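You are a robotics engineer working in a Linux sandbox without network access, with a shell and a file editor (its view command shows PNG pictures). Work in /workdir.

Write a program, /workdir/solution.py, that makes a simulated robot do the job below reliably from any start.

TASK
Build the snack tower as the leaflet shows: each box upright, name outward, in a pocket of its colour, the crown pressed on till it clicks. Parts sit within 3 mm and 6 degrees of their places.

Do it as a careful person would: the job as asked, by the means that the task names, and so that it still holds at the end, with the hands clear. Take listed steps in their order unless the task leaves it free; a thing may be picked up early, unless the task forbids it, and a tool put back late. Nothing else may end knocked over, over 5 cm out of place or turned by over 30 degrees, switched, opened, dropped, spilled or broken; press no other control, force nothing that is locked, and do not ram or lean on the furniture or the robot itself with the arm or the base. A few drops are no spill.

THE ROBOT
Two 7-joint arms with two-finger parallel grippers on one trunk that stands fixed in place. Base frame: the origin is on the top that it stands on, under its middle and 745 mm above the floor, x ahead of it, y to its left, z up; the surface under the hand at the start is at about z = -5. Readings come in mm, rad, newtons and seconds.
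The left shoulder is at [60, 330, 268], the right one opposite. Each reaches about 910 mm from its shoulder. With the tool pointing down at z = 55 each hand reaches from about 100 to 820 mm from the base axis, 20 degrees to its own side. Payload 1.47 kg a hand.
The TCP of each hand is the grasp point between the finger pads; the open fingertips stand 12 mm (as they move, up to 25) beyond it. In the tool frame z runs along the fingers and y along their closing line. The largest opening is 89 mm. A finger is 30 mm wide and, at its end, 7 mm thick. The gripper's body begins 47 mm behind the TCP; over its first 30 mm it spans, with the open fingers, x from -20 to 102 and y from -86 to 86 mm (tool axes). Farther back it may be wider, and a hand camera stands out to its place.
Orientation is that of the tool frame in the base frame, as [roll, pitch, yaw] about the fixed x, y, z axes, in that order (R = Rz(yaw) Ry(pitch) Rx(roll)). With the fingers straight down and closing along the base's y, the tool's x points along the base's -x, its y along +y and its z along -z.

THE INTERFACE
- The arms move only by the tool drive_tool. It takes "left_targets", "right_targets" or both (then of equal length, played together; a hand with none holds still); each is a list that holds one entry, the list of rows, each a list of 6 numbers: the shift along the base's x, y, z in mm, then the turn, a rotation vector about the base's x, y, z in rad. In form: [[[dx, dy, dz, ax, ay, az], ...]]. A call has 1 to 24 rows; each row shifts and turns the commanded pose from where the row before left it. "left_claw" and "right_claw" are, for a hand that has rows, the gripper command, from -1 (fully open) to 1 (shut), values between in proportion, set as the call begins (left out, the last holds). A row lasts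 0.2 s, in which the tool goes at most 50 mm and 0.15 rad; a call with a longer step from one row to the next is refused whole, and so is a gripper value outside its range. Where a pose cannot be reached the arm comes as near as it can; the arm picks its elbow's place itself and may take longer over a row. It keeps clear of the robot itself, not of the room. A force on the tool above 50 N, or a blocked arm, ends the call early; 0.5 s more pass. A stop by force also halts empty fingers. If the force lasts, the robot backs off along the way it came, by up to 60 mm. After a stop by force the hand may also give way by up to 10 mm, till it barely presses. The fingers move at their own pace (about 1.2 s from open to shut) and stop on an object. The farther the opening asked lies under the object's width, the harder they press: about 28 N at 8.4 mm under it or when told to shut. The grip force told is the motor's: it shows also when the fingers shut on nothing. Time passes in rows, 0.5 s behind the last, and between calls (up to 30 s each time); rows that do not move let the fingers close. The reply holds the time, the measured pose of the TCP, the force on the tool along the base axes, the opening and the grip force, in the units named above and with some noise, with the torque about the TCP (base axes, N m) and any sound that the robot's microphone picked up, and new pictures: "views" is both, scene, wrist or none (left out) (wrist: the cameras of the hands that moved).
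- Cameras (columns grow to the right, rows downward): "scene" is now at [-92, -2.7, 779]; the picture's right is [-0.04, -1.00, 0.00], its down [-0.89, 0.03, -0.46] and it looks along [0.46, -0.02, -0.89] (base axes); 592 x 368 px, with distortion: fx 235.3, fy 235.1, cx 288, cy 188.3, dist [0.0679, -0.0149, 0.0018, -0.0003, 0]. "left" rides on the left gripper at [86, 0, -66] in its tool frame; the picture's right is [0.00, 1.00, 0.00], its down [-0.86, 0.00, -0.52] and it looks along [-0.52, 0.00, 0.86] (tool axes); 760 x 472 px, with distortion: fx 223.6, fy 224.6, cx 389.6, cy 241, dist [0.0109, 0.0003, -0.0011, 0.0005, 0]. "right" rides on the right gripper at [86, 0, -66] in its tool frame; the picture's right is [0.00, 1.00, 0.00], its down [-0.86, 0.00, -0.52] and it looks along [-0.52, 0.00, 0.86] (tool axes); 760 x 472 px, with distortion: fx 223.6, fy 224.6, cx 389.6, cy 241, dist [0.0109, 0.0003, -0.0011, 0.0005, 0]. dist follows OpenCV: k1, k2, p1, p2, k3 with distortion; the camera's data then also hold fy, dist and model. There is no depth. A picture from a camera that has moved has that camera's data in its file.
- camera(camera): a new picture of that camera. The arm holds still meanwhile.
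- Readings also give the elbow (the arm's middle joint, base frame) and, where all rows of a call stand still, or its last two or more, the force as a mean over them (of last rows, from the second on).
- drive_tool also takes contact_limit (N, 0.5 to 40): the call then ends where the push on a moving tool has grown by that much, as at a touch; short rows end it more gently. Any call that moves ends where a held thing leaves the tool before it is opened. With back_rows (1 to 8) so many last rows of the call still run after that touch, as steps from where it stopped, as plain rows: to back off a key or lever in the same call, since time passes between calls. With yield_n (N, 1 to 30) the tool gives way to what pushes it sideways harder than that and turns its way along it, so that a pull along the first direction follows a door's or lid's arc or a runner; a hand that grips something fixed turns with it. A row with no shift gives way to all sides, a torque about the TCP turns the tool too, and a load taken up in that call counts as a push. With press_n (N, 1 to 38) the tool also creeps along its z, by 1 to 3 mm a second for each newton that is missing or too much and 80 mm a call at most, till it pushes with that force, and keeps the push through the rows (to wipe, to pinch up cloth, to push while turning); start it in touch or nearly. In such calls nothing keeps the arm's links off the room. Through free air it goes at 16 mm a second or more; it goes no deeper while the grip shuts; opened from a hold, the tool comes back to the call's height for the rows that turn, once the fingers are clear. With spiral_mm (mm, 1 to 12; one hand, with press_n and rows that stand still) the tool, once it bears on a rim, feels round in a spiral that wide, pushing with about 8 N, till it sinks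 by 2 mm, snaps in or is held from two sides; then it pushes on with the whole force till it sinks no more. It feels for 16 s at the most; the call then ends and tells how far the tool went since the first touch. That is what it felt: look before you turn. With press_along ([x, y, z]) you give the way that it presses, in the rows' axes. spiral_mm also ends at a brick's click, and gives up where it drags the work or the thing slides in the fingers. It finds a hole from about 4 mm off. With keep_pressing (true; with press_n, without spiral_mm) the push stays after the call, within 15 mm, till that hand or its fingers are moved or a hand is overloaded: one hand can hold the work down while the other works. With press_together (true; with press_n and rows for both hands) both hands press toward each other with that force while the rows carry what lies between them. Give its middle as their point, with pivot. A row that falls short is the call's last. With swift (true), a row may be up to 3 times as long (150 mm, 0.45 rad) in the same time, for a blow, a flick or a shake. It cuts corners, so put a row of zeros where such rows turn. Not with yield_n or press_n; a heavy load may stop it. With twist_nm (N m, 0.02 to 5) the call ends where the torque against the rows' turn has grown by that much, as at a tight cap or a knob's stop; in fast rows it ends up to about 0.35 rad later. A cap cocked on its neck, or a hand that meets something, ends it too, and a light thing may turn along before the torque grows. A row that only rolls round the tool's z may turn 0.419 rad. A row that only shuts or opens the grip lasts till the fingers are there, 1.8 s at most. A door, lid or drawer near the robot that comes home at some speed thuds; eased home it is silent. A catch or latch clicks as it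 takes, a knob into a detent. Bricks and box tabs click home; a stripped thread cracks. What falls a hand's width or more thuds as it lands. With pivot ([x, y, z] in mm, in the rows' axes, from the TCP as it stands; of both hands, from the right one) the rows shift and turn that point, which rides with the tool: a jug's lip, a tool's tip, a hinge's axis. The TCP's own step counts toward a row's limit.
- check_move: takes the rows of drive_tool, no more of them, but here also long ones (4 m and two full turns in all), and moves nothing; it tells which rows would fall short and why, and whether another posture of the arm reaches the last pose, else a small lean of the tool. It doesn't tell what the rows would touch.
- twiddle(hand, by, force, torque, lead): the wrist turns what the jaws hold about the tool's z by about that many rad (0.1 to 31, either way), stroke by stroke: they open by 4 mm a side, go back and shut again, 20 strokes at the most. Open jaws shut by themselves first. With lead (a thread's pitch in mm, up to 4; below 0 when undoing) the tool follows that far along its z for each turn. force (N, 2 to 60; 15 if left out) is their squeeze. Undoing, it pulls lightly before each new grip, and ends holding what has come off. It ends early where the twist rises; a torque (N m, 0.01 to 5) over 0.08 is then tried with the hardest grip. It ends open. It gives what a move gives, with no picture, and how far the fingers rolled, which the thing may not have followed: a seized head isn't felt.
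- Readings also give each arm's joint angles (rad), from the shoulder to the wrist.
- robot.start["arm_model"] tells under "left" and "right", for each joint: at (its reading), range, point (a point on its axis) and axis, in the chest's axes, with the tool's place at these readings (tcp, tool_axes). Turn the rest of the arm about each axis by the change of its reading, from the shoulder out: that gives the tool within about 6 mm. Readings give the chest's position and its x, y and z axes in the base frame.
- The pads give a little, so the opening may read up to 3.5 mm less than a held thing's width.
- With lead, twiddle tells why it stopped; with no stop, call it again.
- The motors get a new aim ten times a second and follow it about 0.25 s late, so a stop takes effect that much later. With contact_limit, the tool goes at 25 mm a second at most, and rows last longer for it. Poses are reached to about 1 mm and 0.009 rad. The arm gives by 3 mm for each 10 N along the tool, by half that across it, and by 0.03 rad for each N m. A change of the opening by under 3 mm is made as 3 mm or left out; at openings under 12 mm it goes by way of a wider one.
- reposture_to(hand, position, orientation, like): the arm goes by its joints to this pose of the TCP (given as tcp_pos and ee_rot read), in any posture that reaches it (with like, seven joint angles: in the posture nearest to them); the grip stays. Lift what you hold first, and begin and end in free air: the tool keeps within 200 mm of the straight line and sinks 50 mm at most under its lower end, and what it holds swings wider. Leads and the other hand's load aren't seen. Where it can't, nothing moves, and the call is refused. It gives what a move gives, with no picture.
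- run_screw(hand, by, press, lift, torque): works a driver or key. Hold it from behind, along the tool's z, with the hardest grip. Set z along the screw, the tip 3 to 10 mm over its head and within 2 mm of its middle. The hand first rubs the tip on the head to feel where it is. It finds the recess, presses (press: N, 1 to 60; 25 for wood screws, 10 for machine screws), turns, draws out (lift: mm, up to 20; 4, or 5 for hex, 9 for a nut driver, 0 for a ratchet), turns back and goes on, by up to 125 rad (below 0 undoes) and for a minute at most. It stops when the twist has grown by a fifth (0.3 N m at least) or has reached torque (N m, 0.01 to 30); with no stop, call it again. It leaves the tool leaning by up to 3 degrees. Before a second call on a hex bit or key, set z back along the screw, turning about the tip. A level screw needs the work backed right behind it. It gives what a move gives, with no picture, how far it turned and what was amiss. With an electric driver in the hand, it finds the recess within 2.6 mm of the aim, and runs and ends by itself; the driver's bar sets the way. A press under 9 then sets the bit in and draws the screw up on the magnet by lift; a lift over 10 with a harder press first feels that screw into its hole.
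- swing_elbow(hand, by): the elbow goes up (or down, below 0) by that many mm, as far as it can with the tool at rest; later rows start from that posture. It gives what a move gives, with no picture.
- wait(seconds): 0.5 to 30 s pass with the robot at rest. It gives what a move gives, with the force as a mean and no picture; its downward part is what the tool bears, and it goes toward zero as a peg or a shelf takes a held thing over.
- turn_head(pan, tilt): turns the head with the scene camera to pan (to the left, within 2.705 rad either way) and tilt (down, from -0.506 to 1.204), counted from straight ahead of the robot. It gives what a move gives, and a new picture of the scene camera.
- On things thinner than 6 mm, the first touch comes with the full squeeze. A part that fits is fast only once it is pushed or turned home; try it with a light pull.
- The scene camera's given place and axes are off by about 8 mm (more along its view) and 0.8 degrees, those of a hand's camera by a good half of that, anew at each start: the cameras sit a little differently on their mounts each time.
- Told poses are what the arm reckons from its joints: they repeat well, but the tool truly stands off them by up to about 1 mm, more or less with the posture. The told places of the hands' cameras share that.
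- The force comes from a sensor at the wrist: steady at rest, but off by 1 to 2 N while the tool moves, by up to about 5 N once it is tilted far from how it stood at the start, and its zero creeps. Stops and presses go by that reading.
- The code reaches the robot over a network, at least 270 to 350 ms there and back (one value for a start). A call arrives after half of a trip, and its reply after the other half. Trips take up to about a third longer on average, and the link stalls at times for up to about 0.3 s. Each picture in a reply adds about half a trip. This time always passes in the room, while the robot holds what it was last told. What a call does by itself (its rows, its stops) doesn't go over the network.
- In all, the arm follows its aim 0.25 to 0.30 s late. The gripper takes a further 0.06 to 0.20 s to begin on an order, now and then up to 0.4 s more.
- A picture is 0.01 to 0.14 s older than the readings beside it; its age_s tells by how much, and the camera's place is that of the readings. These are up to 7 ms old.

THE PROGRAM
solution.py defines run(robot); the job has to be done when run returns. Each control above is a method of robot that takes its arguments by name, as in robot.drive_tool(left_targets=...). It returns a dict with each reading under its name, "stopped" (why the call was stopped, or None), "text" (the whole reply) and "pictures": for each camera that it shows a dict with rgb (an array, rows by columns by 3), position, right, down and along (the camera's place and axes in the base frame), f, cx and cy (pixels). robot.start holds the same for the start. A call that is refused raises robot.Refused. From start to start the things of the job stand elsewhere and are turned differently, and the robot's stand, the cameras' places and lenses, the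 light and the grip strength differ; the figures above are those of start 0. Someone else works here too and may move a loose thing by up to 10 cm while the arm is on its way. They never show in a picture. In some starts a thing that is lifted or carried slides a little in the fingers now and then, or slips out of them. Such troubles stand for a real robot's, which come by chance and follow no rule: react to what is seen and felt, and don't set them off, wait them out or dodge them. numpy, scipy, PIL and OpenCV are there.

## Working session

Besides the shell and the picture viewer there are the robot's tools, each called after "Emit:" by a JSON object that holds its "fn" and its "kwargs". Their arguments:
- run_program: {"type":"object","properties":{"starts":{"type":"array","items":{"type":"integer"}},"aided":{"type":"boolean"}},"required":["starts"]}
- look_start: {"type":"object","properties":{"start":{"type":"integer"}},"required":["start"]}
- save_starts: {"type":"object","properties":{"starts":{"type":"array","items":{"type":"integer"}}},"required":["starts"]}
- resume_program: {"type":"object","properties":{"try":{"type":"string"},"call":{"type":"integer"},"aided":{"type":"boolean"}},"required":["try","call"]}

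Start 0 reads:
time: 0.0
left_tcp_pos: [377.2, 269.4, 345.9]
left_ee_rot: [-3.14, 0.0, -3.14]
left_ft_force: [0.0, 0.0, 0.0]
left_moment: [0.0, 0.0, 0.0]
left_finger_gap: 88.8
left_grasp_force: 0.1
left_joint angles: [1.431, -0.888, -0.754, 2.145, -0.565, 1.703, -2.327]
left_elbow: [66.9, 535.9, 481.9]
right_tcp_pos: [463.0, -2.5, 294.1]
right_ee_rot: [-3.141, 0.0, 3.141]
right_ft_force: [0.0, 0.0, 0.0]
right_moment: [0.0, 0.0, 0.0]
right_finger_gap: 88.8
right_grasp_force: 0.0
right_joint angles: [0.487, 0.14, 0.211, 1.684, -0.03, 1.319, -2.436]
right_elbow: [136.2, -277.0, 551.0]
chest position: [0.0, -0.1, 268.0]
chest axes: [[1.0, 0.0003, 0.0], [-0.0003, 1.0, 0.0], [0.0, 0.0, 1.0]]
head pan, tilt: [-0.04, 1.096]
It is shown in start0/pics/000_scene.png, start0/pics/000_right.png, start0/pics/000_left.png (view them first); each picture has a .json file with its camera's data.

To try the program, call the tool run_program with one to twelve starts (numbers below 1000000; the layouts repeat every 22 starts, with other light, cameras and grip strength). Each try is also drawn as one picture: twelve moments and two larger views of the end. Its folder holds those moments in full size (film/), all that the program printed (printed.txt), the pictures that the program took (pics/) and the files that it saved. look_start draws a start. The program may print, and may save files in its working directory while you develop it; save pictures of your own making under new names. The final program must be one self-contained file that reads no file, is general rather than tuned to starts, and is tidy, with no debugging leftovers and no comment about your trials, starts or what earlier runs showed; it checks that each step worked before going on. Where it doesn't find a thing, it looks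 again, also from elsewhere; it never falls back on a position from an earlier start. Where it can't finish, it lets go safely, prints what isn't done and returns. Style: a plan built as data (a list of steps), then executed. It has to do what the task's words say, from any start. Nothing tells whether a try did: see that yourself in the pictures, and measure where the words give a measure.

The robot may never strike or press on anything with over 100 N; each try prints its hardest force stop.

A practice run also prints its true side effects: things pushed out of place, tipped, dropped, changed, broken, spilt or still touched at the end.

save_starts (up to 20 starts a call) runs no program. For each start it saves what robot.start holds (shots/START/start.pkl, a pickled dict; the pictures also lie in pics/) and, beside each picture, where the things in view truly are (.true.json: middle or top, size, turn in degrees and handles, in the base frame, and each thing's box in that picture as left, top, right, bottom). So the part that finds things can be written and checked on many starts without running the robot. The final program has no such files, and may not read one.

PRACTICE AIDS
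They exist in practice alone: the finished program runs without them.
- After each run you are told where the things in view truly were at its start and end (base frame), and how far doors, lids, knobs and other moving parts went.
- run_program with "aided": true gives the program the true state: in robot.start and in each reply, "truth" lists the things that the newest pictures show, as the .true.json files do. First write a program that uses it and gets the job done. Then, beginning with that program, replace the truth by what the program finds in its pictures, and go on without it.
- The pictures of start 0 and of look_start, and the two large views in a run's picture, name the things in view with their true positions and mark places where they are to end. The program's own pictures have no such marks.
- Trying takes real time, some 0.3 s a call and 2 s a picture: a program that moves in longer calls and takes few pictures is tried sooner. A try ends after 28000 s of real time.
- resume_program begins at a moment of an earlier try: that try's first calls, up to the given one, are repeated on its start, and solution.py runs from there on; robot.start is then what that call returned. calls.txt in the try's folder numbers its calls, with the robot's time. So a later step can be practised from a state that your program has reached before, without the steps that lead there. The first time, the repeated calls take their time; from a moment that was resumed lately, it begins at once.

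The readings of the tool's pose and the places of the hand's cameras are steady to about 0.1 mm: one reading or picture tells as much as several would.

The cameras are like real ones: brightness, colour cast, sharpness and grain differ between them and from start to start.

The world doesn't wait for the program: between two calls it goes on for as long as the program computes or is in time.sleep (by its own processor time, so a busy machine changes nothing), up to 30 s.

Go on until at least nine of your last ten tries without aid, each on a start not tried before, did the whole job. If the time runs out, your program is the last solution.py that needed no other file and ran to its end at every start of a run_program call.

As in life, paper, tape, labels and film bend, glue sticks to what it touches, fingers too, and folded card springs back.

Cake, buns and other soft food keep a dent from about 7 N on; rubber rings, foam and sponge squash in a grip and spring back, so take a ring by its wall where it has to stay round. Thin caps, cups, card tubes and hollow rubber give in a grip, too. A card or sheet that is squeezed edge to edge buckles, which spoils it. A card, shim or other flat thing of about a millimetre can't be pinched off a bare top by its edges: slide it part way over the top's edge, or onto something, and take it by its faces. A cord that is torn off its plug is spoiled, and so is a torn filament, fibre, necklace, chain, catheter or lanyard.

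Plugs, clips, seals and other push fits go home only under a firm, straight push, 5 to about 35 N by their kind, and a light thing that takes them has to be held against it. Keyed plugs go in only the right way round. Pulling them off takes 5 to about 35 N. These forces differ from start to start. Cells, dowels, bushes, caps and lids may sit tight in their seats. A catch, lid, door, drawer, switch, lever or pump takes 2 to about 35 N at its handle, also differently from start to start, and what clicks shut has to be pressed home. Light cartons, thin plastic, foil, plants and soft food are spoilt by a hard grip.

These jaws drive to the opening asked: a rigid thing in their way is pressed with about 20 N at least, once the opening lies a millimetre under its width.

```bash
cd /workdir; ls -laR . | head -50; cat start0/pics/*.json; nproc; free -g; python3 -c "import cv2, numpy, scipy; print(cv2.__version__, numpy.__version__, scipy.__version__)"
```

```text
.:
total 16
drwxr-xr-x  4 agent agent 4096 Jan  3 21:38 .
drwxr-xr-x 22 root  root  4096 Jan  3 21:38 ..
drwxr-xr-x  2 agent agent 4096 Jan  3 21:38 pics
drwxr-xr-x  3 agent agent 4096 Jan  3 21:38 start0

./pics:
total 8
drwxr-xr-x 2 agent agent 4096 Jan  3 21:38 .
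drwxr-xr-x 4 agent agent 4096 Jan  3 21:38 ..

./start0:
total 12
drwxr-xr-x 3 agent agent 4096 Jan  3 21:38 .
drwxr-xr-x 4 agent agent 4096 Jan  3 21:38 ..
drwxr-xr-x 2 agent agent 4096 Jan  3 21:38 pics

./start0/pics:
total 1348
drwxr-xr-x 2 agent agent   4096 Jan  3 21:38 .
drwxr-xr-x 3 agent agent   4096 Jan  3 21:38 ..
-rw-r--r-- 1 agent agent    267 Jan  1  1970 000_left.json
-rw-r--r-- 1 agent agent 534316 Jan  1  1970 000_left.png
-rw-r--r-- 1 agent agent    269 Jan  1  1970 000_right.json
-rw-r--r-- 1 agent agent 487210 Jan  1  1970 000_right.png
-rw-r--r-- 1 agent agent    273 Jan  1  1970 000_scene.json
-rw-r--r-- 1 agent agent 332404 Jan  1  1970 000_scene.png
{"position": [290.4, 269.5, 411.7], "right": [-0.002, 1.0, -0.0013], "down": [0.8562, 0.0024, 0.5167], "along": [0.5167, -0.0, -0.8562], "f": 223.6, "cx": 389.6, "cy": 241.0, "fy": 224.6, "dist": [0.0109, 0.0003, -0.0011, 0.0005, 0], "model": "radial", "age_s": 0.03}{"position": [376.0, -2.5, 360.5], "right": [0.0001, 1.0, 0.0002], "down": [0.8559, -0.0002, 0.5172], "along": [0.5172, 0.0001, -0.8559], "f": 223.6, "cx": 389.6, "cy": 241.0, "fy": 224.6, "dist": [0.0109, 0.0003, -0.0011, 0.0005, 0], "model": "radial", "age_s": 0.022}{"position": [-92.0, -2.7, 779.0], "right": [-0.0391, -0.9992, 0.0], "down": [-0.889, 0.0348, -0.4566], "along": [0.4563, -0.0179, -0.8897], "f": 235.3, "cx": 288.0, "cy": 188.3, "fy": 235.1, "dist": [0.0679, -0.0149, 0.0018, -0.0003, 0], "model": "radial", "age_s": 0.045}2
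               total        used        free      shared  buff/cache   available
Mem:               3           0           3           0           0           3
Swap:              0           0           0
4.12.0 2.3.5 1.16.1
```

View /workdir/start0/pics/000_scene.png

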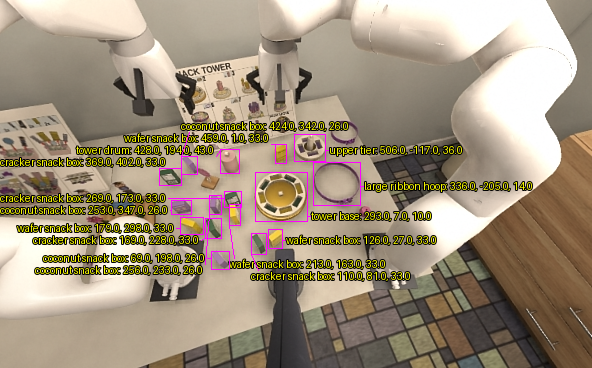

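View /workdir/start0/pics/000_right.png

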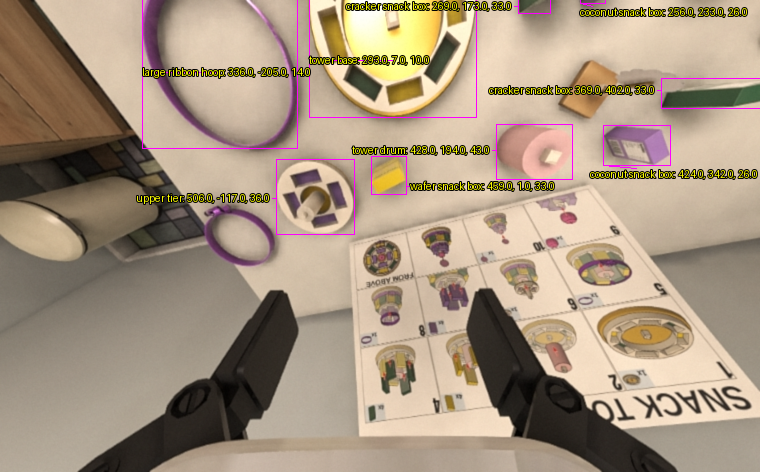

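View /workdir/start0/pics/000_left.png

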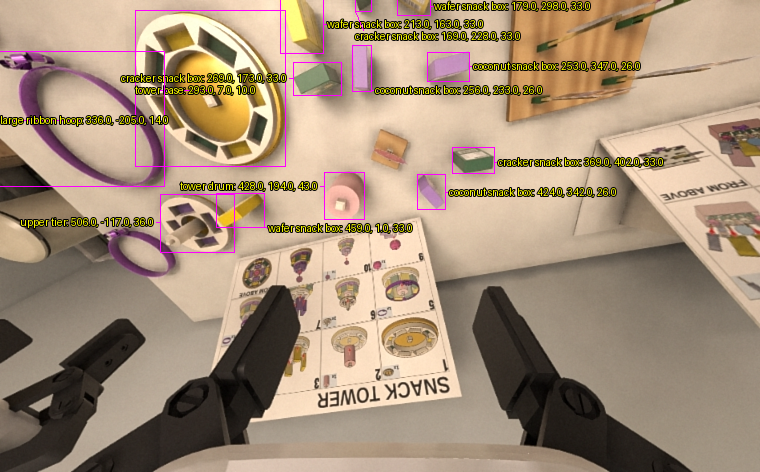

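Emit:
{"fn": "save_starts", "kwargs": {"starts": [0,1,2,3,4,5,6,7,8,9,10]}}

```text
shots/0: start.pkl, pics/000_scene.true.json, pics/000_right.true.json, pics/000_left.true.json
shots/1: start.pkl, pics/000_scene.true.json, pics/000_right.true.json, pics/000_left.true.json
shots/2: start.pkl, pics/000_scene.true.json, pics/000_right.true.json, pics/000_left.true.json
shots/3: start.pkl, pics/000_scene.true.json, pics/000_right.true.json, pics/000_left.true.json
shots/4: start.pkl, pics/000_scene.true.json, pics/000_right.true.json, pics/000_left.true.json
shots/5: start.pkl, pics/000_scene.true.json, pics/000_right.true.json, pics/000_left.true.json
shots/6: start.pkl, pics/000_scene.true.json, pics/000_right.true.json, pics/000_left.true.json
shots/7: start.pkl, pics/000_scene.true.json, pics/000_right.true.json, pics/000_left.true.json
shots/8: start.pkl, pics/000_scene.true.json, pics/000_right.true.json, pics/000_left.true.json
shots/9: start.pkl, pics/000_scene.true.json, pics/000_right.true.json, pics/000_left.true.json
shots/10: start.pkl, pics/000_scene.true.json, pics/000_right.true.json, pics/000_left.true.json
```

```bash
cd /workdir; ls -R shots/0; python3 -c "
import json,pickle
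for c in ['scene','right','left']:
    d=json.load(open(f'shots/0/pics/000_{c}.true.json'))
    print(c, type(d))
    if isinstance(d,dict):
        for k,v in d.items():
            if isinstance(v,list):
                for x in v: print('  ',k,x)
            else: print(k,v)
    else:
        for x in d: print('  ',x)
    break
s=pickle.load(open('shots/0/start.pkl','rb'))
for k,v in s.items():
    if k!='pictures': print(k,':',v)
print({k:(v if k!='rgb' else v.shape) for k,v in s['pictures']['left'].items()})
"
```

```text
shots/0:
pics
start.pkl

shots/0/pics:
000_left.json
000_left.png
000_left.true.json
000_right.json
000_right.png
000_right.true.json
000_scene.json
000_scene.png
000_scene.true.json
scene <class 'dict'>
time_s 0.0
   things {'name': 'tower base', 'centre': [293.0, 7.0, 10.0], 'size': [190.0, 190.0, 30.0], 'yaw': -77.0, 'tilt': 0, 'foot_top_z': [-5.0, 26.0], 'box': [255, 172, 307, 221]}
   things {'name': 'tower drum', 'centre': [428.0, 194.0, 43.0], 'size': [56.0, 56.0, 96.0], 'yaw': 77.0, 'tilt': 0, 'foot_top_z': [-5.0, 91.0], 'box': [220, 149, 239, 173]}
   things {'name': 'upper tier', 'centre': [506.0, -117.0, 36.0], 'size': [122.0, 122.0, 82.0], 'yaw': -77.0, 'tilt': 0, 'foot_top_z': [-5.0, 77.0], 'box': [294, 134, 325, 161]}
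   things {'name': 'wafer snack box', 'centre': [213.0, 163.0, 33.0], 'size': [42.0, 18.0, 75.0], 'yaw': -170.0, 'tilt': 0, 'foot_top_z': [-5.0, 70.0], 'box': [229, 204, 240, 225]}
   things {'name': 'cracker snack box', 'centre': [269.0, 173.0, 33.0], 'size': [42.0, 18.0, 75.0], 'yaw': 111.0, 'tilt': 0, 'foot_top_z': [-5.0, 70.0], 'box': [224, 191, 241, 207]}
   things {'name': 'wafer snack box', 'centre': [126.0, 27.0, 33.0], 'size': [42.0, 18.0, 75.0], 'yaw': -55.0, 'tilt': 0, 'foot_top_z': [-5.0, 70.0], 'box': [268, 229, 282, 248]}
   things {'name': 'cracker snack box', 'centre': [169.0, 228.0, 33.0], 'size': [42.0, 18.0, 75.0], 'yaw': 25.0, 'tilt': 0, 'foot_top_z': [-5.0, 70.0], 'box': [205, 218, 221, 238]}
   things {'name': 'wafer snack box', 'centre': [179.0, 298.0, 33.0], 'size': [42.0, 18.0, 75.0], 'yaw': -112.0, 'tilt': 0, 'foot_top_z': [-5.0, 70.0], 'box': [180, 217, 203, 234]}
   things {'name': 'cracker snack box', 'centre': [369.0, 402.0, 33.0], 'size': [42.0, 18.0, 75.0], 'yaw': 99.0, 'tilt': 0, 'foot_top_z': [-5.0, 70.0], 'box': [159, 168, 181, 185]}
   things {'name': 'wafer snack box', 'centre': [459.0, 1.0, 33.0], 'size': [42.0, 18.0, 75.0], 'yaw': -64.0, 'tilt': 0, 'foot_top_z': [-5.0, 70.0], 'box': [275, 144, 286, 163]}
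   things {'name': 'cracker snack box', 'centre': [110.0, 81.0, 33.0], 'size': [42.0, 18.0, 75.0], 'yaw': 32.0, 'tilt': 0, 'foot_top_z': [-5.0, 70.0], 'box': [251, 233, 266, 254]}
   things {'name': 'coconut snack box', 'centre': [69.0, 198.0, 26.0], 'size': [42.0, 18.0, 62.0], 'yaw': -138.0, 'tilt': 0, 'foot_top_z': [-5.0, 57.0], 'box': [211, 251, 229, 269]}
   things {'name': 'coconut snack box', 'centre': [253.0, 347.0, 26.0], 'size': [42.0, 18.0, 62.0], 'yaw': -79.0, 'tilt': 0, 'foot_top_z': [-5.0, 57.0], 'box': [171, 200, 191, 214]}
   things {'name': 'coconut snack box', 'centre': [424.0, 342.0, 26.0], 'size': [42.0, 18.0, 62.0], 'yaw': -135.0, 'tilt': 0, 'foot_top_z': [-5.0, 57.0], 'box': [181, 156, 197, 174]}
   things {'name': 'coconut snack box', 'centre': [256.0, 233.0, 26.0], 'size': [42.0, 18.0, 62.0], 'yaw': 179.0, 'tilt': 0, 'foot_top_z': [-5.0, 57.0], 'box': [209, 195, 221, 214]}
   things {'name': 'large ribbon hoop', 'centre': [336.0, -205.0, 14.0], 'size': [170.0, 182.0, 38.0], 'yaw': -77.0, 'tilt': 0, 'foot_top_z': [-5.0, 33.0], 'box': [313, 162, 360, 205]}
stopped : None
text : time: 0.0
left_tcp_pos: [377.2, 269.4, 345.9]
left_ee_rot: [-3.14, 0.0, -3.14]
left_ft_force: [0.0, 0.0, 0.0]
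left_moment: [0.0, 0.0, 0.0]
left_finger_gap: 88.8
left_grasp_force: 0.1
left_joint angles: [1.431, -0.888, -0.754, 2.145, -0.565, 1.703, -2.327]
left_elbow: [66.9, 535.9, 481.9]
right_tcp_pos: [463.0, -2.5, 294.1]
right_ee_rot: [-3.141, 0.0, 3.141]
right_ft_force: [0.0, 0.0, 0.0]
right_moment: [0.0, 0.0, 0.0]
right_finger_gap: 88.8
right_grasp_force: 0.0
right_joint angles: [0.487, 0.14, 0.211, 1.684, -0.03, 1.319, -2.436]
right_elbow: [136.2, -277.0, 551.0]
chest position: [0.0, -0.1, 268.0]
chest axes: [[1.0, 0.0003, 0.0], [-0.0003, 1.0, 0.0], [0.0, 0.0, 1.0]]
head pan, tilt: [-0.04, 1.096]
time : 0.0
left_tcp_pos : [377.2, 269.4, 345.9]
left_ee_rot : [-3.14, 0.0, -3.14]
left_ft_force : [0.0, 0.0, 0.0]
left_moment : [0.0, 0.0, 0.0]
left_finger_gap : 88.8
left_grasp_force : 0.1
left_joint angles : [1.431, -0.888, -0.754, 2.145, -0.565, 1.703, -2.327]
left_elbow : [66.9, 535.9, 481.9]
right_tcp_pos : [463.0, -2.5, 294.1]
right_ee_rot : [-3.141, 0.0, 3.141]
right_ft_force : [0.0, 0.0, 0.0]
right_moment : [0.0, 0.0, 0.0]
right_finger_gap : 88.8
right_grasp_force : 0.0
right_joint angles : [0.487, 0.14, 0.211, 1.684, -0.03, 1.319, -2.436]
right_elbow : [136.2, -277.0, 551.0]
chest position : [0.0, -0.1, 268.0]
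chest axes : [[1.0, 0.0003, 0.0], [-0.0003, 1.0, 0.0], [0.0, 0.0, 1.0]]
head pan, tilt : [-0.04, 1.096]
arm_model : {'left': {'at': [1.43152, -0.8889, -0.75451, 2.14518, -0.56479, 1.70292, -2.32687], 'range': [[-3.05433, 3.05433], [-2.02458, 2.05949], [-3.05433, 3.05433], [-0.05236, 3.15905], [-3.05433, 3.05433], [-1.65806, 3.10669], [-3.05433, 3.05433]], 'point': [[60.0, 330.0, 0.0], [60.0, 330.0, 0.0], [28.4, 555.3, 184.7], [67.4, 536.4, 214.4], [325.0, 324.8, 324.6], [325.0, 324.8, 324.6], [377.2, 269.4, 227.7]], 'axis': [[0.0, 0.0, -1.0], [0.9903, 0.1388, 0.0], [0.1078, -0.7688, -0.6303], [0.6616, 0.5287, -0.5317], [-0.6815, 0.7197, -0.1325], [0.7262, 0.6875, -0.0014], [0.0005, 0.0015, 1.0]], 'slides': [False, False, False, False, False, False, False], 'tcp': [377.2, 269.2, 77.9], 'tool_axes': [[-1.0, -0.0019, 0.0005], [-0.0019, 1.0, -0.0015], [-0.0005, -0.0015, -1.0]]}, 'right': {'at': [0.48695, 0.13998, 0.21171, 1.68459, -0.03054, 1.31999, -2.43735], 'range': [[-3.05433, 3.05433], [-2.02458, 2.05949], [-3.05433, 3.05433], [-0.05236, 3.15905], [-3.05433, 3.05433], [-1.65806, 3.10669], [-3.05433, 3.05433]], 'point': [[60.0, -330.0, 0.0], [60.0, -330.0, 0.0], [96.1, -310.9, 290.2], [135.9, -277.3, 283.0], [405.0, -51.9, 273.1], [405.0, -51.9, 273.1], [462.9, -2.7, 176.1]], 'axis': [[0.0, 0.0, 1.0], [-0.468, 0.8837, 0.0], [0.1234, 0.0653, 0.9902], [-0.6413, 0.7667, 0.0293], [0.7384, 0.6271, -0.2481], [-0.6474, 0.7622, -0.0002], [0.0001, -0.0001, -1.0]], 'slides': [False, False, False, False, False, False, False], 'tcp': [462.9, -2.7, 26.3], 'tool_axes': [[-1.0, 0.0002, -0.0001], [0.0002, 1.0, -0.0001], [0.0001, -0.0001, -1.0]]}}
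{'position': array([290.4, 269.5, 411.7]), 'right': array([-0.002 ,  1.    , -0.0013]), 'down': array([0.8562, 0.0024, 0.5167]), 'along': array([ 0.5167, -0.    , -0.8562]), 'f': 223.6, 'cx': 389.6, 'cy': 241.0, 'fy': 224.6, 'dist': array([ 0.0109,  0.0003, -0.0011,  0.0005,  0.    ]), 'model': 'radial', 'age_s': 0.03, 'rgb': (472, 760, 3)}
```

Emit:
{"fn": "save_starts", "kwargs": {"starts": [11,12,13,14,15,16,17,18,19,20,21]}}

```text
shots/11: start.pkl, pics/000_scene.true.json, pics/000_right.true.json, pics/000_left.true.json
shots/12: start.pkl, pics/000_scene.true.json, pics/000_right.true.json, pics/000_left.true.json
shots/13: start.pkl, pics/000_scene.true.json, pics/000_right.true.json, pics/000_left.true.json
shots/14: start.pkl, pics/000_scene.true.json, pics/000_right.true.json, pics/000_left.true.json
shots/15: start.pkl, pics/000_scene.true.json, pics/000_right.true.json, pics/000_left.true.json
shots/16: start.pkl, pics/000_scene.true.json, pics/000_right.true.json, pics/000_left.true.json
shots/17: start.pkl, pics/000_scene.true.json, pics/000_right.true.json, pics/000_left.true.json
shots/18: start.pkl, pics/000_scene.true.json, pics/000_right.true.json, pics/000_left.true.json
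shots/19: start.pkl, pics/000_scene.true.json, pics/000_right.true.json, pics/000_left.true.json
shots/20: start.pkl, pics/000_scene.true.json, pics/000_right.true.json, pics/000_left.true.json
shots/21: start.pkl, pics/000_scene.true.json, pics/000_right.true.json, pics/000_left.true.json
```

```bash
cd /workdir; python3 -c "
import json,pickle
for s in range(22):
    seen={}
    for c in ['scene','right','left']:
        d=json.load(open(f'shots/{s}/pics/000_{c}.true.json'))
        for k in d:
            if k not in('time_s','things'): print(k,d[k])
        for t in d['things']:
            seen[(t['name'],tuple(t.get('centre',t.get('top',[]))))]=t
    print('START',s, len(seen))
    for k,t in sorted(seen.items()):
        if s<2 or 'snack box' not in k[0]:
          print('   ',t['name'],t.get('centre'),t['size'],t['yaw'],t['tilt'],{a:b for a,b in t.items() if a not in ('name','centre','size','yaw','tilt','box','foot_top_z')})
" | head -150
python3 -c "
import cv2,numpy as np
ims=[cv2.resize(cv2.imread(f'shots/{s}/pics/000_scene.png')[40:320,100:480],None,fx=1.7,fy=1.7,interpolation=cv2.INTER_CUBIC) for s in range(9)]
cv2.imwrite('/tmp/m.png',np.vstack([np.hstack(ims[i:i+3]) for i in (0,3,6)]))
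"
```

```text
START 0 16
    coconut snack box [69.0, 198.0, 26.0] [42.0, 18.0, 62.0] -138.0 0 {}
    coconut snack box [253.0, 347.0, 26.0] [42.0, 18.0, 62.0] -79.0 0 {}
    coconut snack box [256.0, 233.0, 26.0] [42.0, 18.0, 62.0] 179.0 0 {}
    coconut snack box [424.0, 342.0, 26.0] [42.0, 18.0, 62.0] -135.0 0 {}
    cracker snack box [110.0, 81.0, 33.0] [42.0, 18.0, 75.0] 32.0 0 {}
    cracker snack box [169.0, 228.0, 33.0] [42.0, 18.0, 75.0] 25.0 0 {}
    cracker snack box [269.0, 173.0, 33.0] [42.0, 18.0, 75.0] 111.0 0 {}
    cracker snack box [369.0, 402.0, 33.0] [42.0, 18.0, 75.0] 99.0 0 {}
    large ribbon hoop [336.0, -205.0, 14.0] [170.0, 182.0, 38.0] -77.0 0 {}
    tower base [293.0, 7.0, 10.0] [190.0, 190.0, 30.0] -77.0 0 {}
    tower drum [428.0, 194.0, 43.0] [56.0, 56.0, 96.0] 77.0 0 {}
    upper tier [506.0, -117.0, 36.0] [122.0, 122.0, 82.0] -77.0 0 {}
    wafer snack box [126.0, 27.0, 33.0] [42.0, 18.0, 75.0] -55.0 0 {}
    wafer snack box [179.0, 298.0, 33.0] [42.0, 18.0, 75.0] -112.0 0 {}
    wafer snack box [213.0, 163.0, 33.0] [42.0, 18.0, 75.0] -170.0 0 {}
    wafer snack box [459.0, 1.0, 33.0] [42.0, 18.0, 75.0] -64.0 0 {}
START 1 16
    coconut snack box [225.0, -241.0, 25.0] [42.0, 18.0, 62.0] -22.0 0 {}
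    coconut snack box [270.0, -19.0, 25.0] [42.0, 18.0, 62.0] 118.0 0 {}
    coconut snack box [368.0, -91.0, 25.0] [42.0, 18.0, 62.0] -135.0 0 {}
    coconut snack box [457.0, -184.0, 25.0] [42.0, 18.0, 62.0] 46.0 0 {}
    cracker snack box [193.0, -134.0, 31.0] [42.0, 18.0, 75.0] -124.0 0 {}
    cracker snack box [283.0, -79.0, 31.0] [42.0, 18.0, 75.0] 32.0 0 {}
    cracker snack box [312.0, -201.0, 31.0] [42.0, 18.0, 75.0] -24.0 0 {}
    cracker snack box [500.0, -33.0, 31.0] [42.0, 18.0, 75.0] 175.0 0 {}
    large ribbon hoop [157.0, -613.0, 13.0] [170.0, 182.0, 38.0] 109.0 0 {}
    tower base [321.0, -371.0, 9.0] [190.0, 190.0, 30.0] -89.0 0 {}
    tower drum [500.0, 43.0, 41.0] [56.0, 56.0, 96.0] 19.0 0 {}
    upper tier [507.0, -568.0, 35.0] [122.0, 122.0, 82.0] -83.0 0 {}
    wafer snack box [333.0, -146.0, 31.0] [42.0, 18.0, 75.0] 179.0 0 {}
    wafer snack box [374.0, -224.0, 31.0] [42.0, 18.0, 75.0] 47.0 0 {}
    wafer snack box [485.0, -248.0, 31.0] [42.0, 18.0, 75.0] -102.0 0 {}
    wafer snack box [551.0, -365.0, 31.0] [42.0, 18.0, 75.0] 1.0 0 {}
START 2 16
    large ribbon hoop [157.0, -530.0, 14.0] [170.0, 182.0, 38.0] 125.0 0 {}
    tower base [390.0, -300.0, 10.0] [190.0, 190.0, 30.0] 108.0 0 {}
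    tower drum [352.0, 26.0, 42.0] [56.0, 56.0, 96.0] -148.0 0 {}
    upper tier [504.0, -502.0, 36.0] [122.0, 122.0, 82.0] -109.0 0 {}
START 3 16
    large ribbon hoop [260.0, -328.0, 9.0] [170.0, 182.0, 38.0] -93.0 0 {}
    tower base [273.0, -114.0, 6.0] [190.0, 190.0, 30.0] -100.0 0 {}
    tower drum [448.0, -119.0, 38.0] [56.0, 56.0, 96.0] -143.0 0 {}
    upper tier [486.0, -310.0, 31.0] [122.0, 122.0, 82.0] -90.0 0 {}
START 4 16
    large ribbon hoop [281.0, -554.0, 14.0] [170.0, 182.0, 38.0] -94.0 0 {}
    tower base [304.0, -349.0, 11.0] [190.0, 190.0, 30.0] -92.0 0 {}
    tower drum [480.0, -218.0, 43.0] [56.0, 56.0, 96.0] -1.0 0 {}
    upper tier [541.0, -512.0, 36.0] [122.0, 122.0, 82.0] -84.0 0 {}
START 5 16
    large ribbon hoop [314.0, -610.0, 11.0] [170.0, 182.0, 38.0] -82.0 0 {}
    small ribbon hoop [526.0, -707.0, 6.0] [112.0, 125.0, 29.0] -78.0 0 {}
    tower base [326.0, -403.0, 7.0] [190.0, 190.0, 30.0] 5.0 0 {}
    tower drum [466.0, -353.0, 39.0] [56.0, 56.0, 96.0] 178.0 0 {}
    upper tier [541.0, -558.0, 33.0] [122.0, 122.0, 82.0] -84.0 0 {}
START 6 16
    large ribbon hoop [212.0, -446.0, 18.0] [170.0, 182.0, 38.0] 3.0 0 {}
    tower base [326.0, -225.0, 14.0] [190.0, 190.0, 30.0] -85.0 0 {}
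    tower drum [426.0, -63.0, 47.0] [56.0, 56.0, 96.0] 81.0 0 {}
    upper tier [383.0, -398.0, 40.0] [122.0, 122.0, 82.0] -175.0 0 {}
START 7 16
    small ribbon hoop [348.0, -720.0, 8.0] [112.0, 125.0, 29.0] -74.0 0 {}
    tower base [225.0, -392.0, 8.0] [190.0, 190.0, 30.0] -102.0 0 {}
    tower drum [404.0, -271.0, 41.0] [56.0, 56.0, 96.0] -134.0 0 {}
    upper tier [387.0, -548.0, 34.0] [122.0, 122.0, 82.0] -108.0 0 {}
START 8 16
    large ribbon hoop [209.0, -453.0, 18.0] [170.0, 182.0, 38.0] -98.0 0 {}
    tower base [273.0, -227.0, 14.0] [190.0, 190.0, 30.0] -102.0 0 {}
    tower drum [421.0, 80.0, 46.0] [56.0, 56.0, 96.0] 52.0 0 {}
    upper tier [430.0, -446.0, 40.0] [122.0, 122.0, 82.0] -99.0 0 {}
START 9 16
    large ribbon hoop [48.0, -520.0, 13.0] [170.0, 182.0, 38.0] 179.0 0 {}
    tower base [267.0, -334.0, 9.0] [190.0, 190.0, 30.0] -5.0 0 {}
    tower drum [462.0, -349.0, 42.0] [56.0, 56.0, 96.0] -175.0 0 {}
    upper tier [445.0, -539.0, 35.0] [122.0, 122.0, 82.0] -94.0 0 {}
START 10 16
    large ribbon hoop [98.0, -497.0, 18.0] [170.0, 182.0, 38.0] -104.0 0 {}
    tower base [232.0, -294.0, 14.0] [190.0, 190.0, 30.0] -106.0 0 {}
    tower drum [429.0, -232.0, 47.0] [56.0, 56.0, 96.0] -109.0 0 {}
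    upper tier [313.0, -536.0, 40.0] [122.0, 122.0, 82.0] 75.0 0 {}
START 11 16
    large ribbon hoop [337.0, -221.0, 17.0] [170.0, 182.0, 38.0] -83.0 0 {}
    tower base [334.0, -9.0, 14.0] [190.0, 190.0, 30.0] -79.0 0 {}
    tower drum [274.0, 124.0, 46.0] [56.0, 56.0, 96.0] 104.0 0 {}
    upper tier [525.0, -149.0, 39.0] [122.0, 122.0, 82.0] -76.0 0 {}
START 12 16
    large ribbon hoop [286.0, -516.0, 14.0] [170.0, 182.0, 38.0] 87.0 0 {}
    tower base [296.0, -307.0, 10.0] [190.0, 190.0, 30.0] -87.0 0 {}
    tower drum [484.0, -147.0, 43.0] [56.0, 56.0, 96.0] -22.0 0 {}
    upper tier [505.0, -460.0, 36.0] [122.0, 122.0, 82.0] -88.0 0 {}
START 13 16
    large ribbon hoop [248.0, -325.0, 19.0] [170.0, 182.0, 38.0] -79.0 0 {}
    tower base [342.0, -83.0, 15.0] [190.0, 190.0, 30.0] -92.0 0 {}
    tower drum [423.0, 197.0, 47.0] [56.0, 56.0, 96.0] -21.0 0 {}
    upper tier [475.0, -290.0, 41.0] [122.0, 122.0, 82.0] -89.0 0 {}
START 14 16
    large ribbon hoop [211.0, -523.0, 11.0] [170.0, 182.0, 38.0] -121.0 0 {}
    tower base [298.0, -273.0, 7.0] [190.0, 190.0, 30.0] -100.0 0 {}
    tower drum [422.0, 49.0, 39.0] [56.0, 56.0, 96.0] 113.0 0 {}
    upper tier [439.0, -486.0, 33.0] [122.0, 122.0, 82.0] -96.0 0 {}
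START 15 16
    large ribbon hoop [230.0, -329.0, 10.0] [170.0, 182.0, 38.0] 94.0 0 {}
    tower base [329.0, -87.0, 6.0] [190.0, 190.0, 30.0] -78.0 0 {}
    tower drum [498.0, 59.0, 39.0] [56.0, 56.0, 96.0] -72.0 0 {}
    upper tier [520.0, -247.0, 32.0] [122.0, 122.0, 82.0] -84.0 0 {}
START 16 16
    large ribbon hoop [289.0, -331.0, 15.0] [170.0, 182.0, 38.0] -83.0 0 {}
    tower base [298.0, -111.0, 11.0] [190.0, 190.0, 30.0] -87.0 0 {}
    tower drum [443.0, 14.0, 44.0] [56.0, 56.0, 96.0] -81.0 0 {}
    upper tier [475.0, -284.0, 37.0] [122.0, 122.0, 82.0] -82.0 0 {}
START 17 16
    large ribbon hoop [405.0, -530.0, 13.0] [170.0, 182.0, 38.0] -78.0 0 {}
    tower base [318.0, -302.0, 9.0] [190.0, 190.0, 30.0] 107.0 0 {}
    tower drum [496.0, -271.0, 42.0] [56.0, 56.0, 96.0] 2.0 0 {}
    upper tier [573.0, -414.0, 35.0] [122.0, 122.0, 82.0] -75.0 0 {}
START 18 16
    large ribbon hoop [239.0, -375.0, 16.0] [170.0, 182.0, 38.0] -99.0 0 {}
    tower base [242.0, -159.0, 12.0] [190.0, 190.0, 30.0] -105.0 0 {}
    tower drum [453.0, -59.0, 45.0] [56.0, 56.0, 96.0] 99.0 0 {}
    upper tier [423.0, -369.0, 38.0] [122.0, 122.0, 82.0] -102.0 0 {}
START 19 16
    large ribbon hoop [304.0, -245.0, 16.0] [170.0, 182.0, 38.0] -86.0 0 {}
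    tower base [335.0, -1.0, 13.0] [190.0, 190.0, 30.0] -82.0 0 {}
    tower drum [504.0, 128.0, 45.0] [56.0, 56.0, 96.0] 3.0 0 {}
    upper tier [522.0, -189.0, 38.0] [122.0, 122.0, 82.0] -87.0 0 {}
START 20 16
    large ribbon hoop [236.0, -186.0, 12.0] [170.0, 182.0, 38.0] -16.0 0 {}
    small ribbon hoop [538.0, -258.0, 8.0] [112.0, 125.0, 29.0] -74.0 0 {}
    tower base [285.0, 70.0, 9.0] [190.0, 190.0, 30.0] -78.0 0 {}
    tower drum [445.0, 207.0, 41.0] [56.0, 56.0, 96.0] -144.0 0 {}
    upper tier [494.0, -120.0, 34.0] [122.0, 122.0, 82.0] -78.0 0 {}
START 21 16
    large ribbon hoop [241.0, -278.0, 16.0] [170.0, 182.0, 38.0] -141.0 0 {}
    tower base [332.0, -25.0, 12.0] [190.0, 190.0, 30.0] -83.0 0 {}
    tower drum [309.0, 151.0, 45.0] [56.0, 56.0, 96.0] 61.0 0 {}
    upper tier [482.0, -203.0, 38.0] [122.0, 122.0, 82.0] -79.0 0 {}
```

View /tmp/m.png

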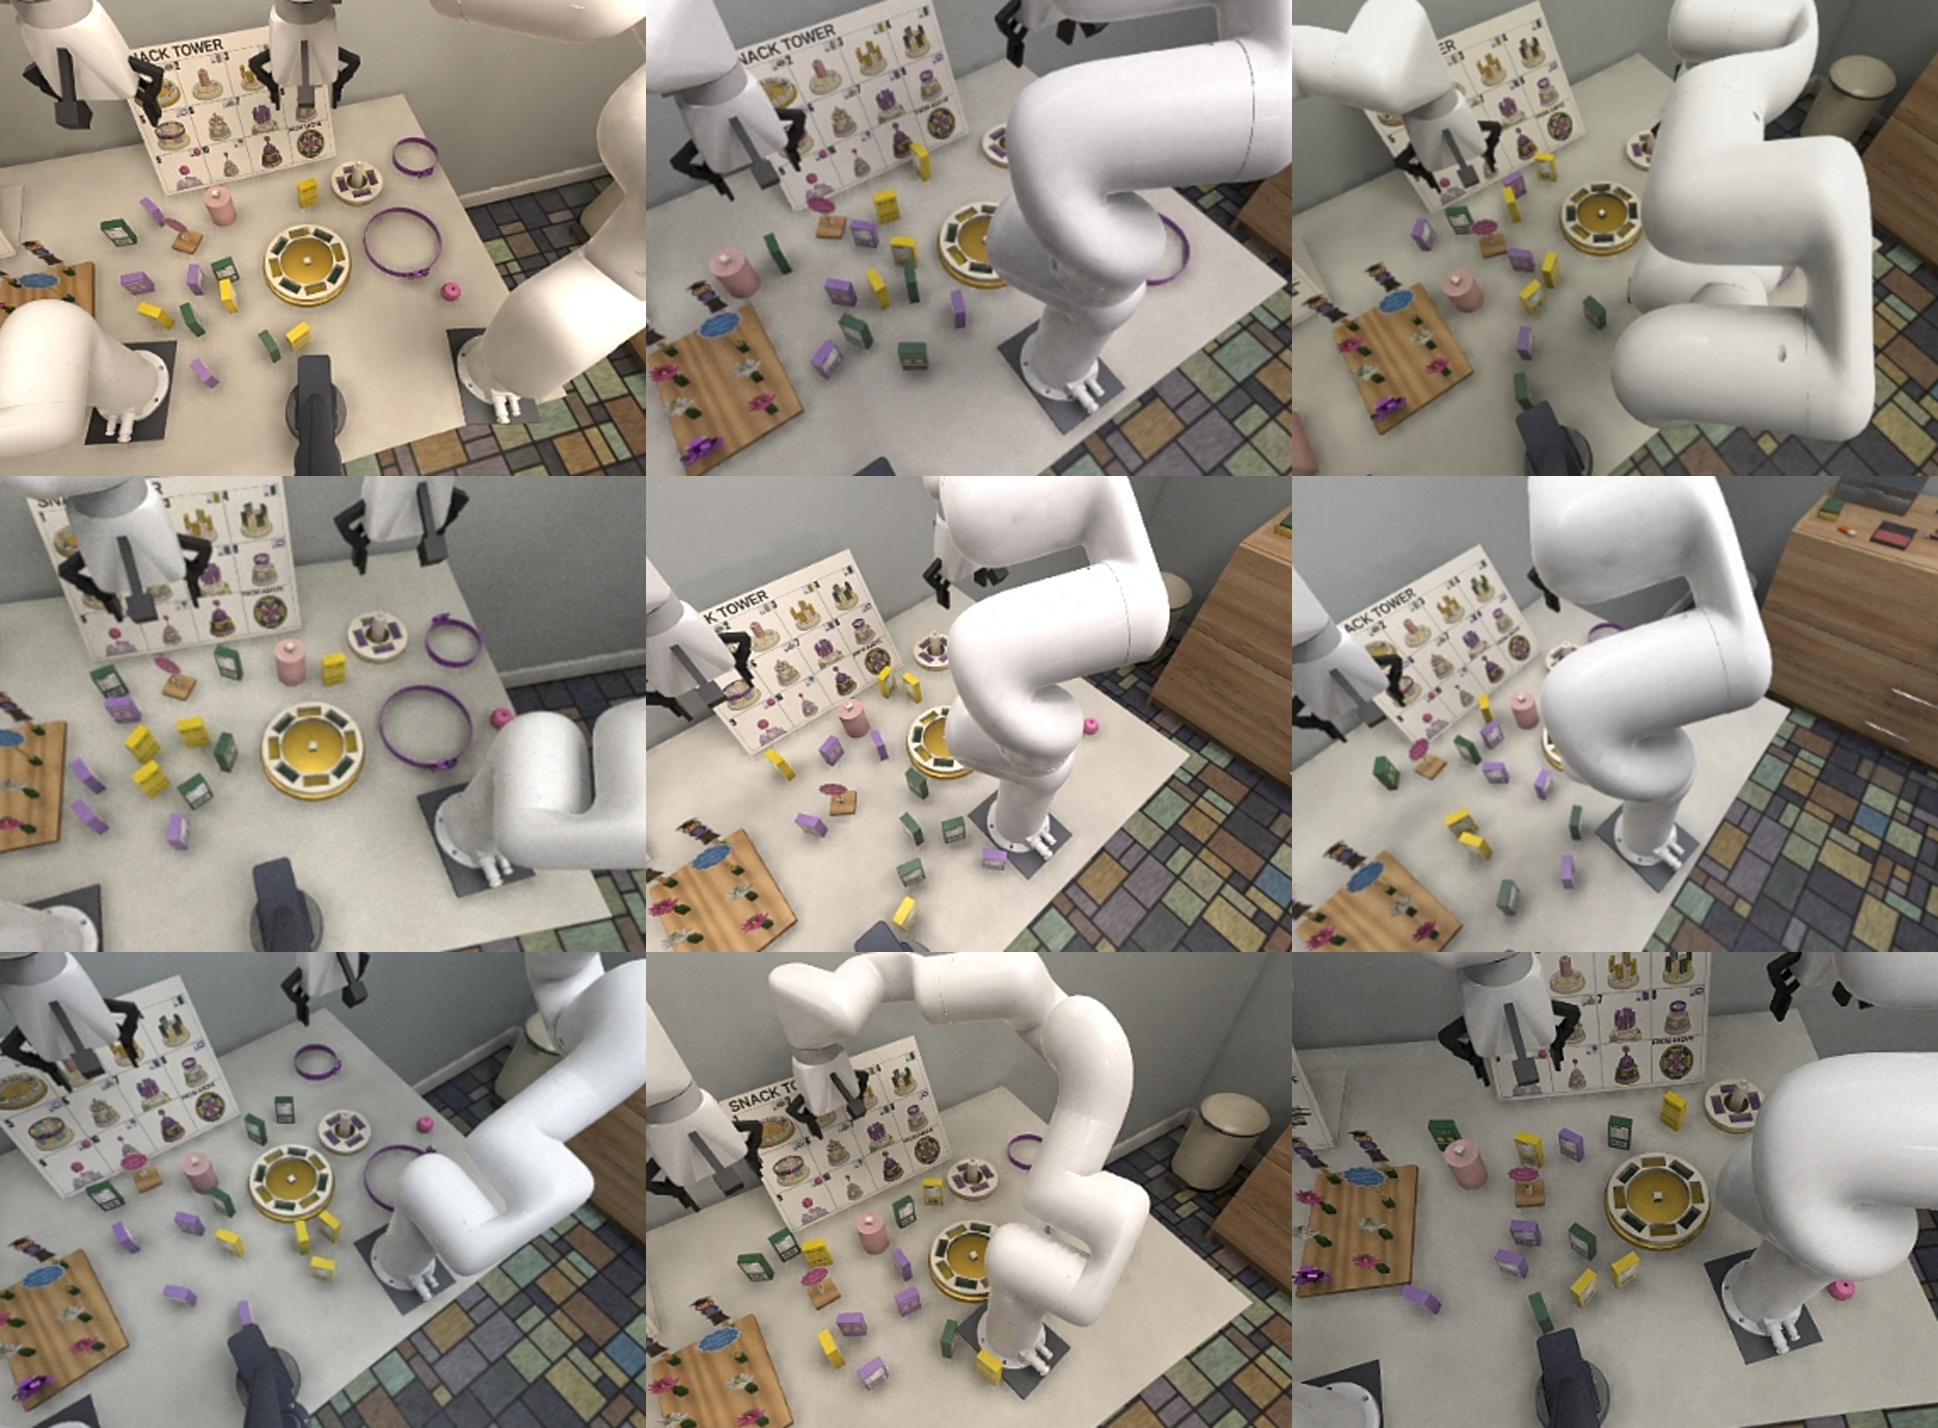

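```bash
mkdir -p /workdir/dev; cd /workdir; cat > dev/cam.py <<'EOF'
import numpy as np, cv2, json, pickle
def load(png):
    d=json.load(open(png[:-4]+'.json'))
    for k in ('position','right','down','along','dist'): d[k]=np.array(d[k],float)
    d['rgb']=cv2.imread(png)[:,:,::-1].copy()
    return d
def K(p): return np.array([[p['f'],0,p['cx']],[0,p['fy'],p['cy']],[0,0,1.]])
def Rm(p): return np.stack([p['right'],p['down'],p['along']],1)
def ray(p,uv):
    uv=np.asarray(uv,float).reshape(-1,1,2)
    n=cv2.undistortPoints(uv,K(p),p['dist']).reshape(-1,2)
    d=np.c_[n,np.ones(len(n))]@Rm(p).T
    return d/np.linalg.norm(d,axis=1,keepdims=True)
def proj(p,X):
    X=(np.asarray(X,float).reshape(-1,3)-p['position'])@Rm(p)
    x,y=X[:,0]/X[:,2],X[:,1]/X[:,2]
    k1,k2,p1,p2,k3=p['dist']; r2=x*x+y*y; g=1+k1*r2+k2*r2*r2+k3*r2**3
    return np.stack([p['f']*(x*g+2*p1*x*y+p2*(r2+2*x*x))+p['cx'],p['fy']*(y*g+p1*(r2+2*y*y)+2*p2*x*y)+p['cy']],1)
def tri(obs):
    A=np.zeros((3,3));b=np.zeros(3)
    for p,uv in obs:
        d=ray(p,uv)[0];M=np.eye(3)-np.outer(d,d);A+=M;b+=M@p['position']
    return np.linalg.solve(A,b)
def onz(p,uv,z):
    d=ray(p,uv);t=(z-p['position'][2])/d[:,2]
    return p['position']+d*t[:,None]
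EOF
cd dev; python3 -c "
from cam import *
r=load('../shots/0/pics/000_right.png');l=load('../shots/0/pics/000_left.png');s=load('../shots/0/pics/000_scene.png')
print(tri([(r,(350,240)),(l,(238,257))]),tri([(r,(588,183)),(l,(420,217))]),tri([(s,(173,68)),(l,(461,396))]))
print(onz(s,[(365,211),(344,132),(209,181)],5))
cv2.imwrite('/tmp/a.png',cv2.resize(r['rgb'][160:450,330:760][::-1,::-1,::-1],None,fx=3,fy=3,interpolation=cv2.INTER_CUBIC))
"
```

```text
[593.11346121 -79.03028672  -9.64474021] [490.52925283 333.34014884 -17.38783162] [677.41659444 373.55429718 230.2511192 ]
[[ 205.37957785 -283.8851142     5.        ]
 [ 560.88008581 -262.85635644    5.        ]
 [ 347.27827354  274.85082411    5.        ]]
```

View /tmp/a.png

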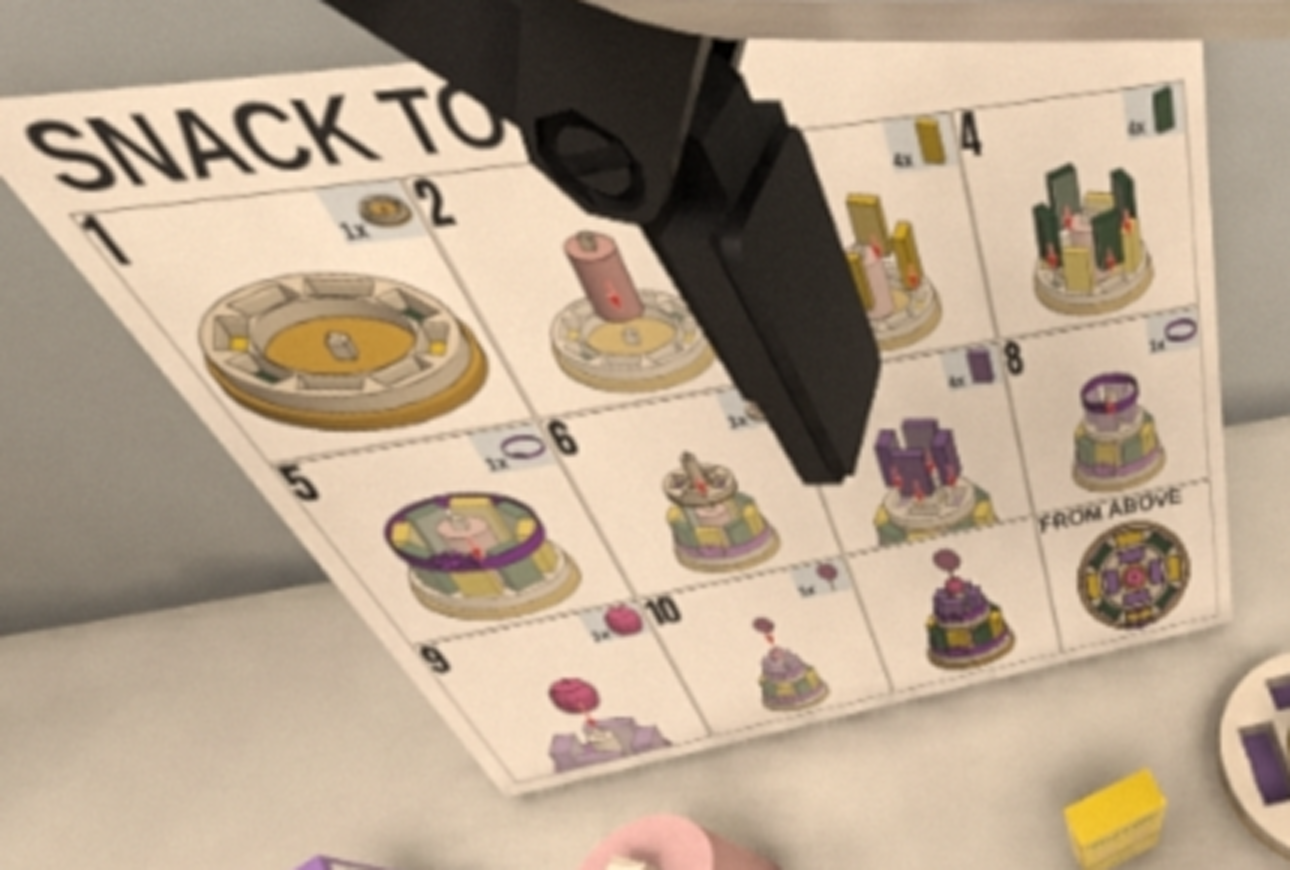

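Emit:
{"fn": "look_start", "kwargs": {"start": 3}}

```text
time: 0.0
left_tcp_pos: [386.7, 61.5, 307.8]
left_ee_rot: [-3.141, 0.0, 3.14]
left_ft_force: [0.0, 0.0, 0.0]
left_moment: [0.0, 0.0, 0.0]
left_finger_gap: 88.8
left_grasp_force: 0.0
left_joint angles: [0.616, -0.192, 0.065, 2.016, 0.012, 1.318, -2.466]
left_elbow: [54.9, 330.1, 565.9]
right_tcp_pos: [382.3, -262.1, 313.2]
right_ee_rot: [3.14, 0.003, -3.141]
right_ft_force: [0.0, 0.0, 0.0]
right_moment: [0.0, 0.0, 0.0]
right_finger_gap: 88.8
right_grasp_force: 0.2
right_joint angles: [1.091, -0.688, -0.639, 2.257, -0.391, 1.471, -2.532]
right_elbow: [17.0, -480.1, 521.1]
chest position: [0.2, 0.0, 268.0]
chest axes: [[1.0, -0.0003, 0.0], [0.0003, 1.0, 0.0], [0.0, 0.0, 1.0]]
head pan, tilt: [-0.272, 1.059]
pictures: runs/003_start3/pics/000_scene.png, runs/003_start3/pics/000_right.png, runs/003_start3/pics/000_left.png
```

```bash
cd /workdir; cat > dev/explib.py <<'EOF'
import numpy as np, pickle
from scipy.spatial.transform import Rotation as Ro
def down(yaw=0.0,pitch=0.0):
    # yaw: direction in which the camera looks; pitch: fingers swing forward
    return Ro.from_euler('z',yaw,degrees=True)*Ro.from_euler('y',-pitch,degrees=True)*Ro.from_euler('xyz',[np.pi,0,np.pi])
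class Arm:
    def __init__(s,robot,side):
        s.r=robot;s.side=side;s.last=robot.start;s.sync()
    def sync(s):
        s.p=np.array(s.last[s.side+'_tcp_pos']);s.R=Ro.from_euler('xyz',s.last[s.side+'_ee_rot'])
    def go(s,p=None,R=None,claw=None,step=45,views=None,still=0,**kw):
        p=s.p if p is None else np.array(p,float);R=s.R if R is None else R
        d=p-s.p;w=(R*s.R.inv()).as_rotvec()
        n=max(1,int(np.ceil(max(np.linalg.norm(d)/step,np.linalg.norm(w)/0.14))))
        rows=[list(np.r_[d/n,w/n])]*n+[[0]*6]*still
        while rows:
            a={s.side+'_targets':[[[float(v) for v in r] for r in rows[:24]]]};rows=rows[24:]
            if claw is not None:a[s.side+'_claw']=claw
            if views and not rows:a['views']=views
            s.last=s.r.drive_tool(**a,**kw)
            if s.last['stopped']:
                print('STOP',s.last['stopped']);s.sync();return s.last
        s.p,s.R=p,R
        e=np.array(s.last[s.side+'_tcp_pos'])-p
        print(s.side,'at',p.round(1),'err',e.round(1),'rot',np.degrees((Ro.from_euler('xyz',s.last[s.side+'_ee_rot'])*R.inv()).as_rotvec()).round(2),'t',s.last['time'],'F',s.last[s.side+'_ft_force'],'gap',s.last[s.side+'_finger_gap'],'q',s.last[s.side+'_joint angles'])
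        if np.linalg.norm(e)>4:print(s.last['text']);s.sync()
        return s.last
    def camat(s,c,R,**kw):
        return s.go(np.array(c)-R.apply([86,0,-66]),R,**kw)
    def pic(s):
        return s.r.camera(camera=s.side)
EOF
cat dev/explib.py > solution.py; cat >> solution.py <<'EOF'
def run(robot):
    L=Arm(robot,'left');R=Arm(robot,'right')
    print(robot.start.get('truth'))
    def shot(a):
        r=a.pic();print([ (t['name'],t.get('centre'),t.get('size'),t.get('yaw')) for t in r['truth'] if 'snack box' not in t['name']]);return r
    BR=np.array([593,-79,-5.]);BL=np.array([492,333,-5.]);TL=np.array([677,373,230.])
    up=TL-BL;n=np.cross(BR-BL,up);n/=np.linalg.norm(n);print(n)
    R.go([400,-250,300])
    for u,v in [(.25,.75),(.25,.4)]:
        c=BL+u*(BR-BL)+v*up
        L.camat(c+n*170+[0,0,30],down(14,35));r=shot(L)
    print(r['text'])
    L.go([350,275,200],down(0));shot(L)
    L.go([350,275,170],down(60));shot(L)
    L.go([350,275,170],down(-60));shot(L)
    L.go([428,194,150],down(0));shot(L)
    L.go([250,200,130],down(0));shot(L)
    L.go([200,200,130],down(-90));shot(L)
    L.go([300,400,300],down(0))
    for u,v in [(.75,.75),(.75,.4),(.85,.25),(.55,.25)]:
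        c=BL+u*(BR-BL)+v*up
        R.camat(c+n*170+[0,0,50],down(14,25));shot(R)
    R.go([506,-117,140],down(0));shot(R)
    R.go([560,-263,100],down(0));shot(R)
    R.go([336,-205,120],down(0));shot(R)
    R.go([293,7,120],down(0));shot(R)
    R.go([293,7,120],down(90));shot(R)
    R.go([205,-284,120],down(90));shot(R)
    R.go([205,-284,60],down(90));shot(R)
    R.go([205,-284,200],down(90))
    robot.camera(camera='scene')
EOF
```

```text
(no output)
```

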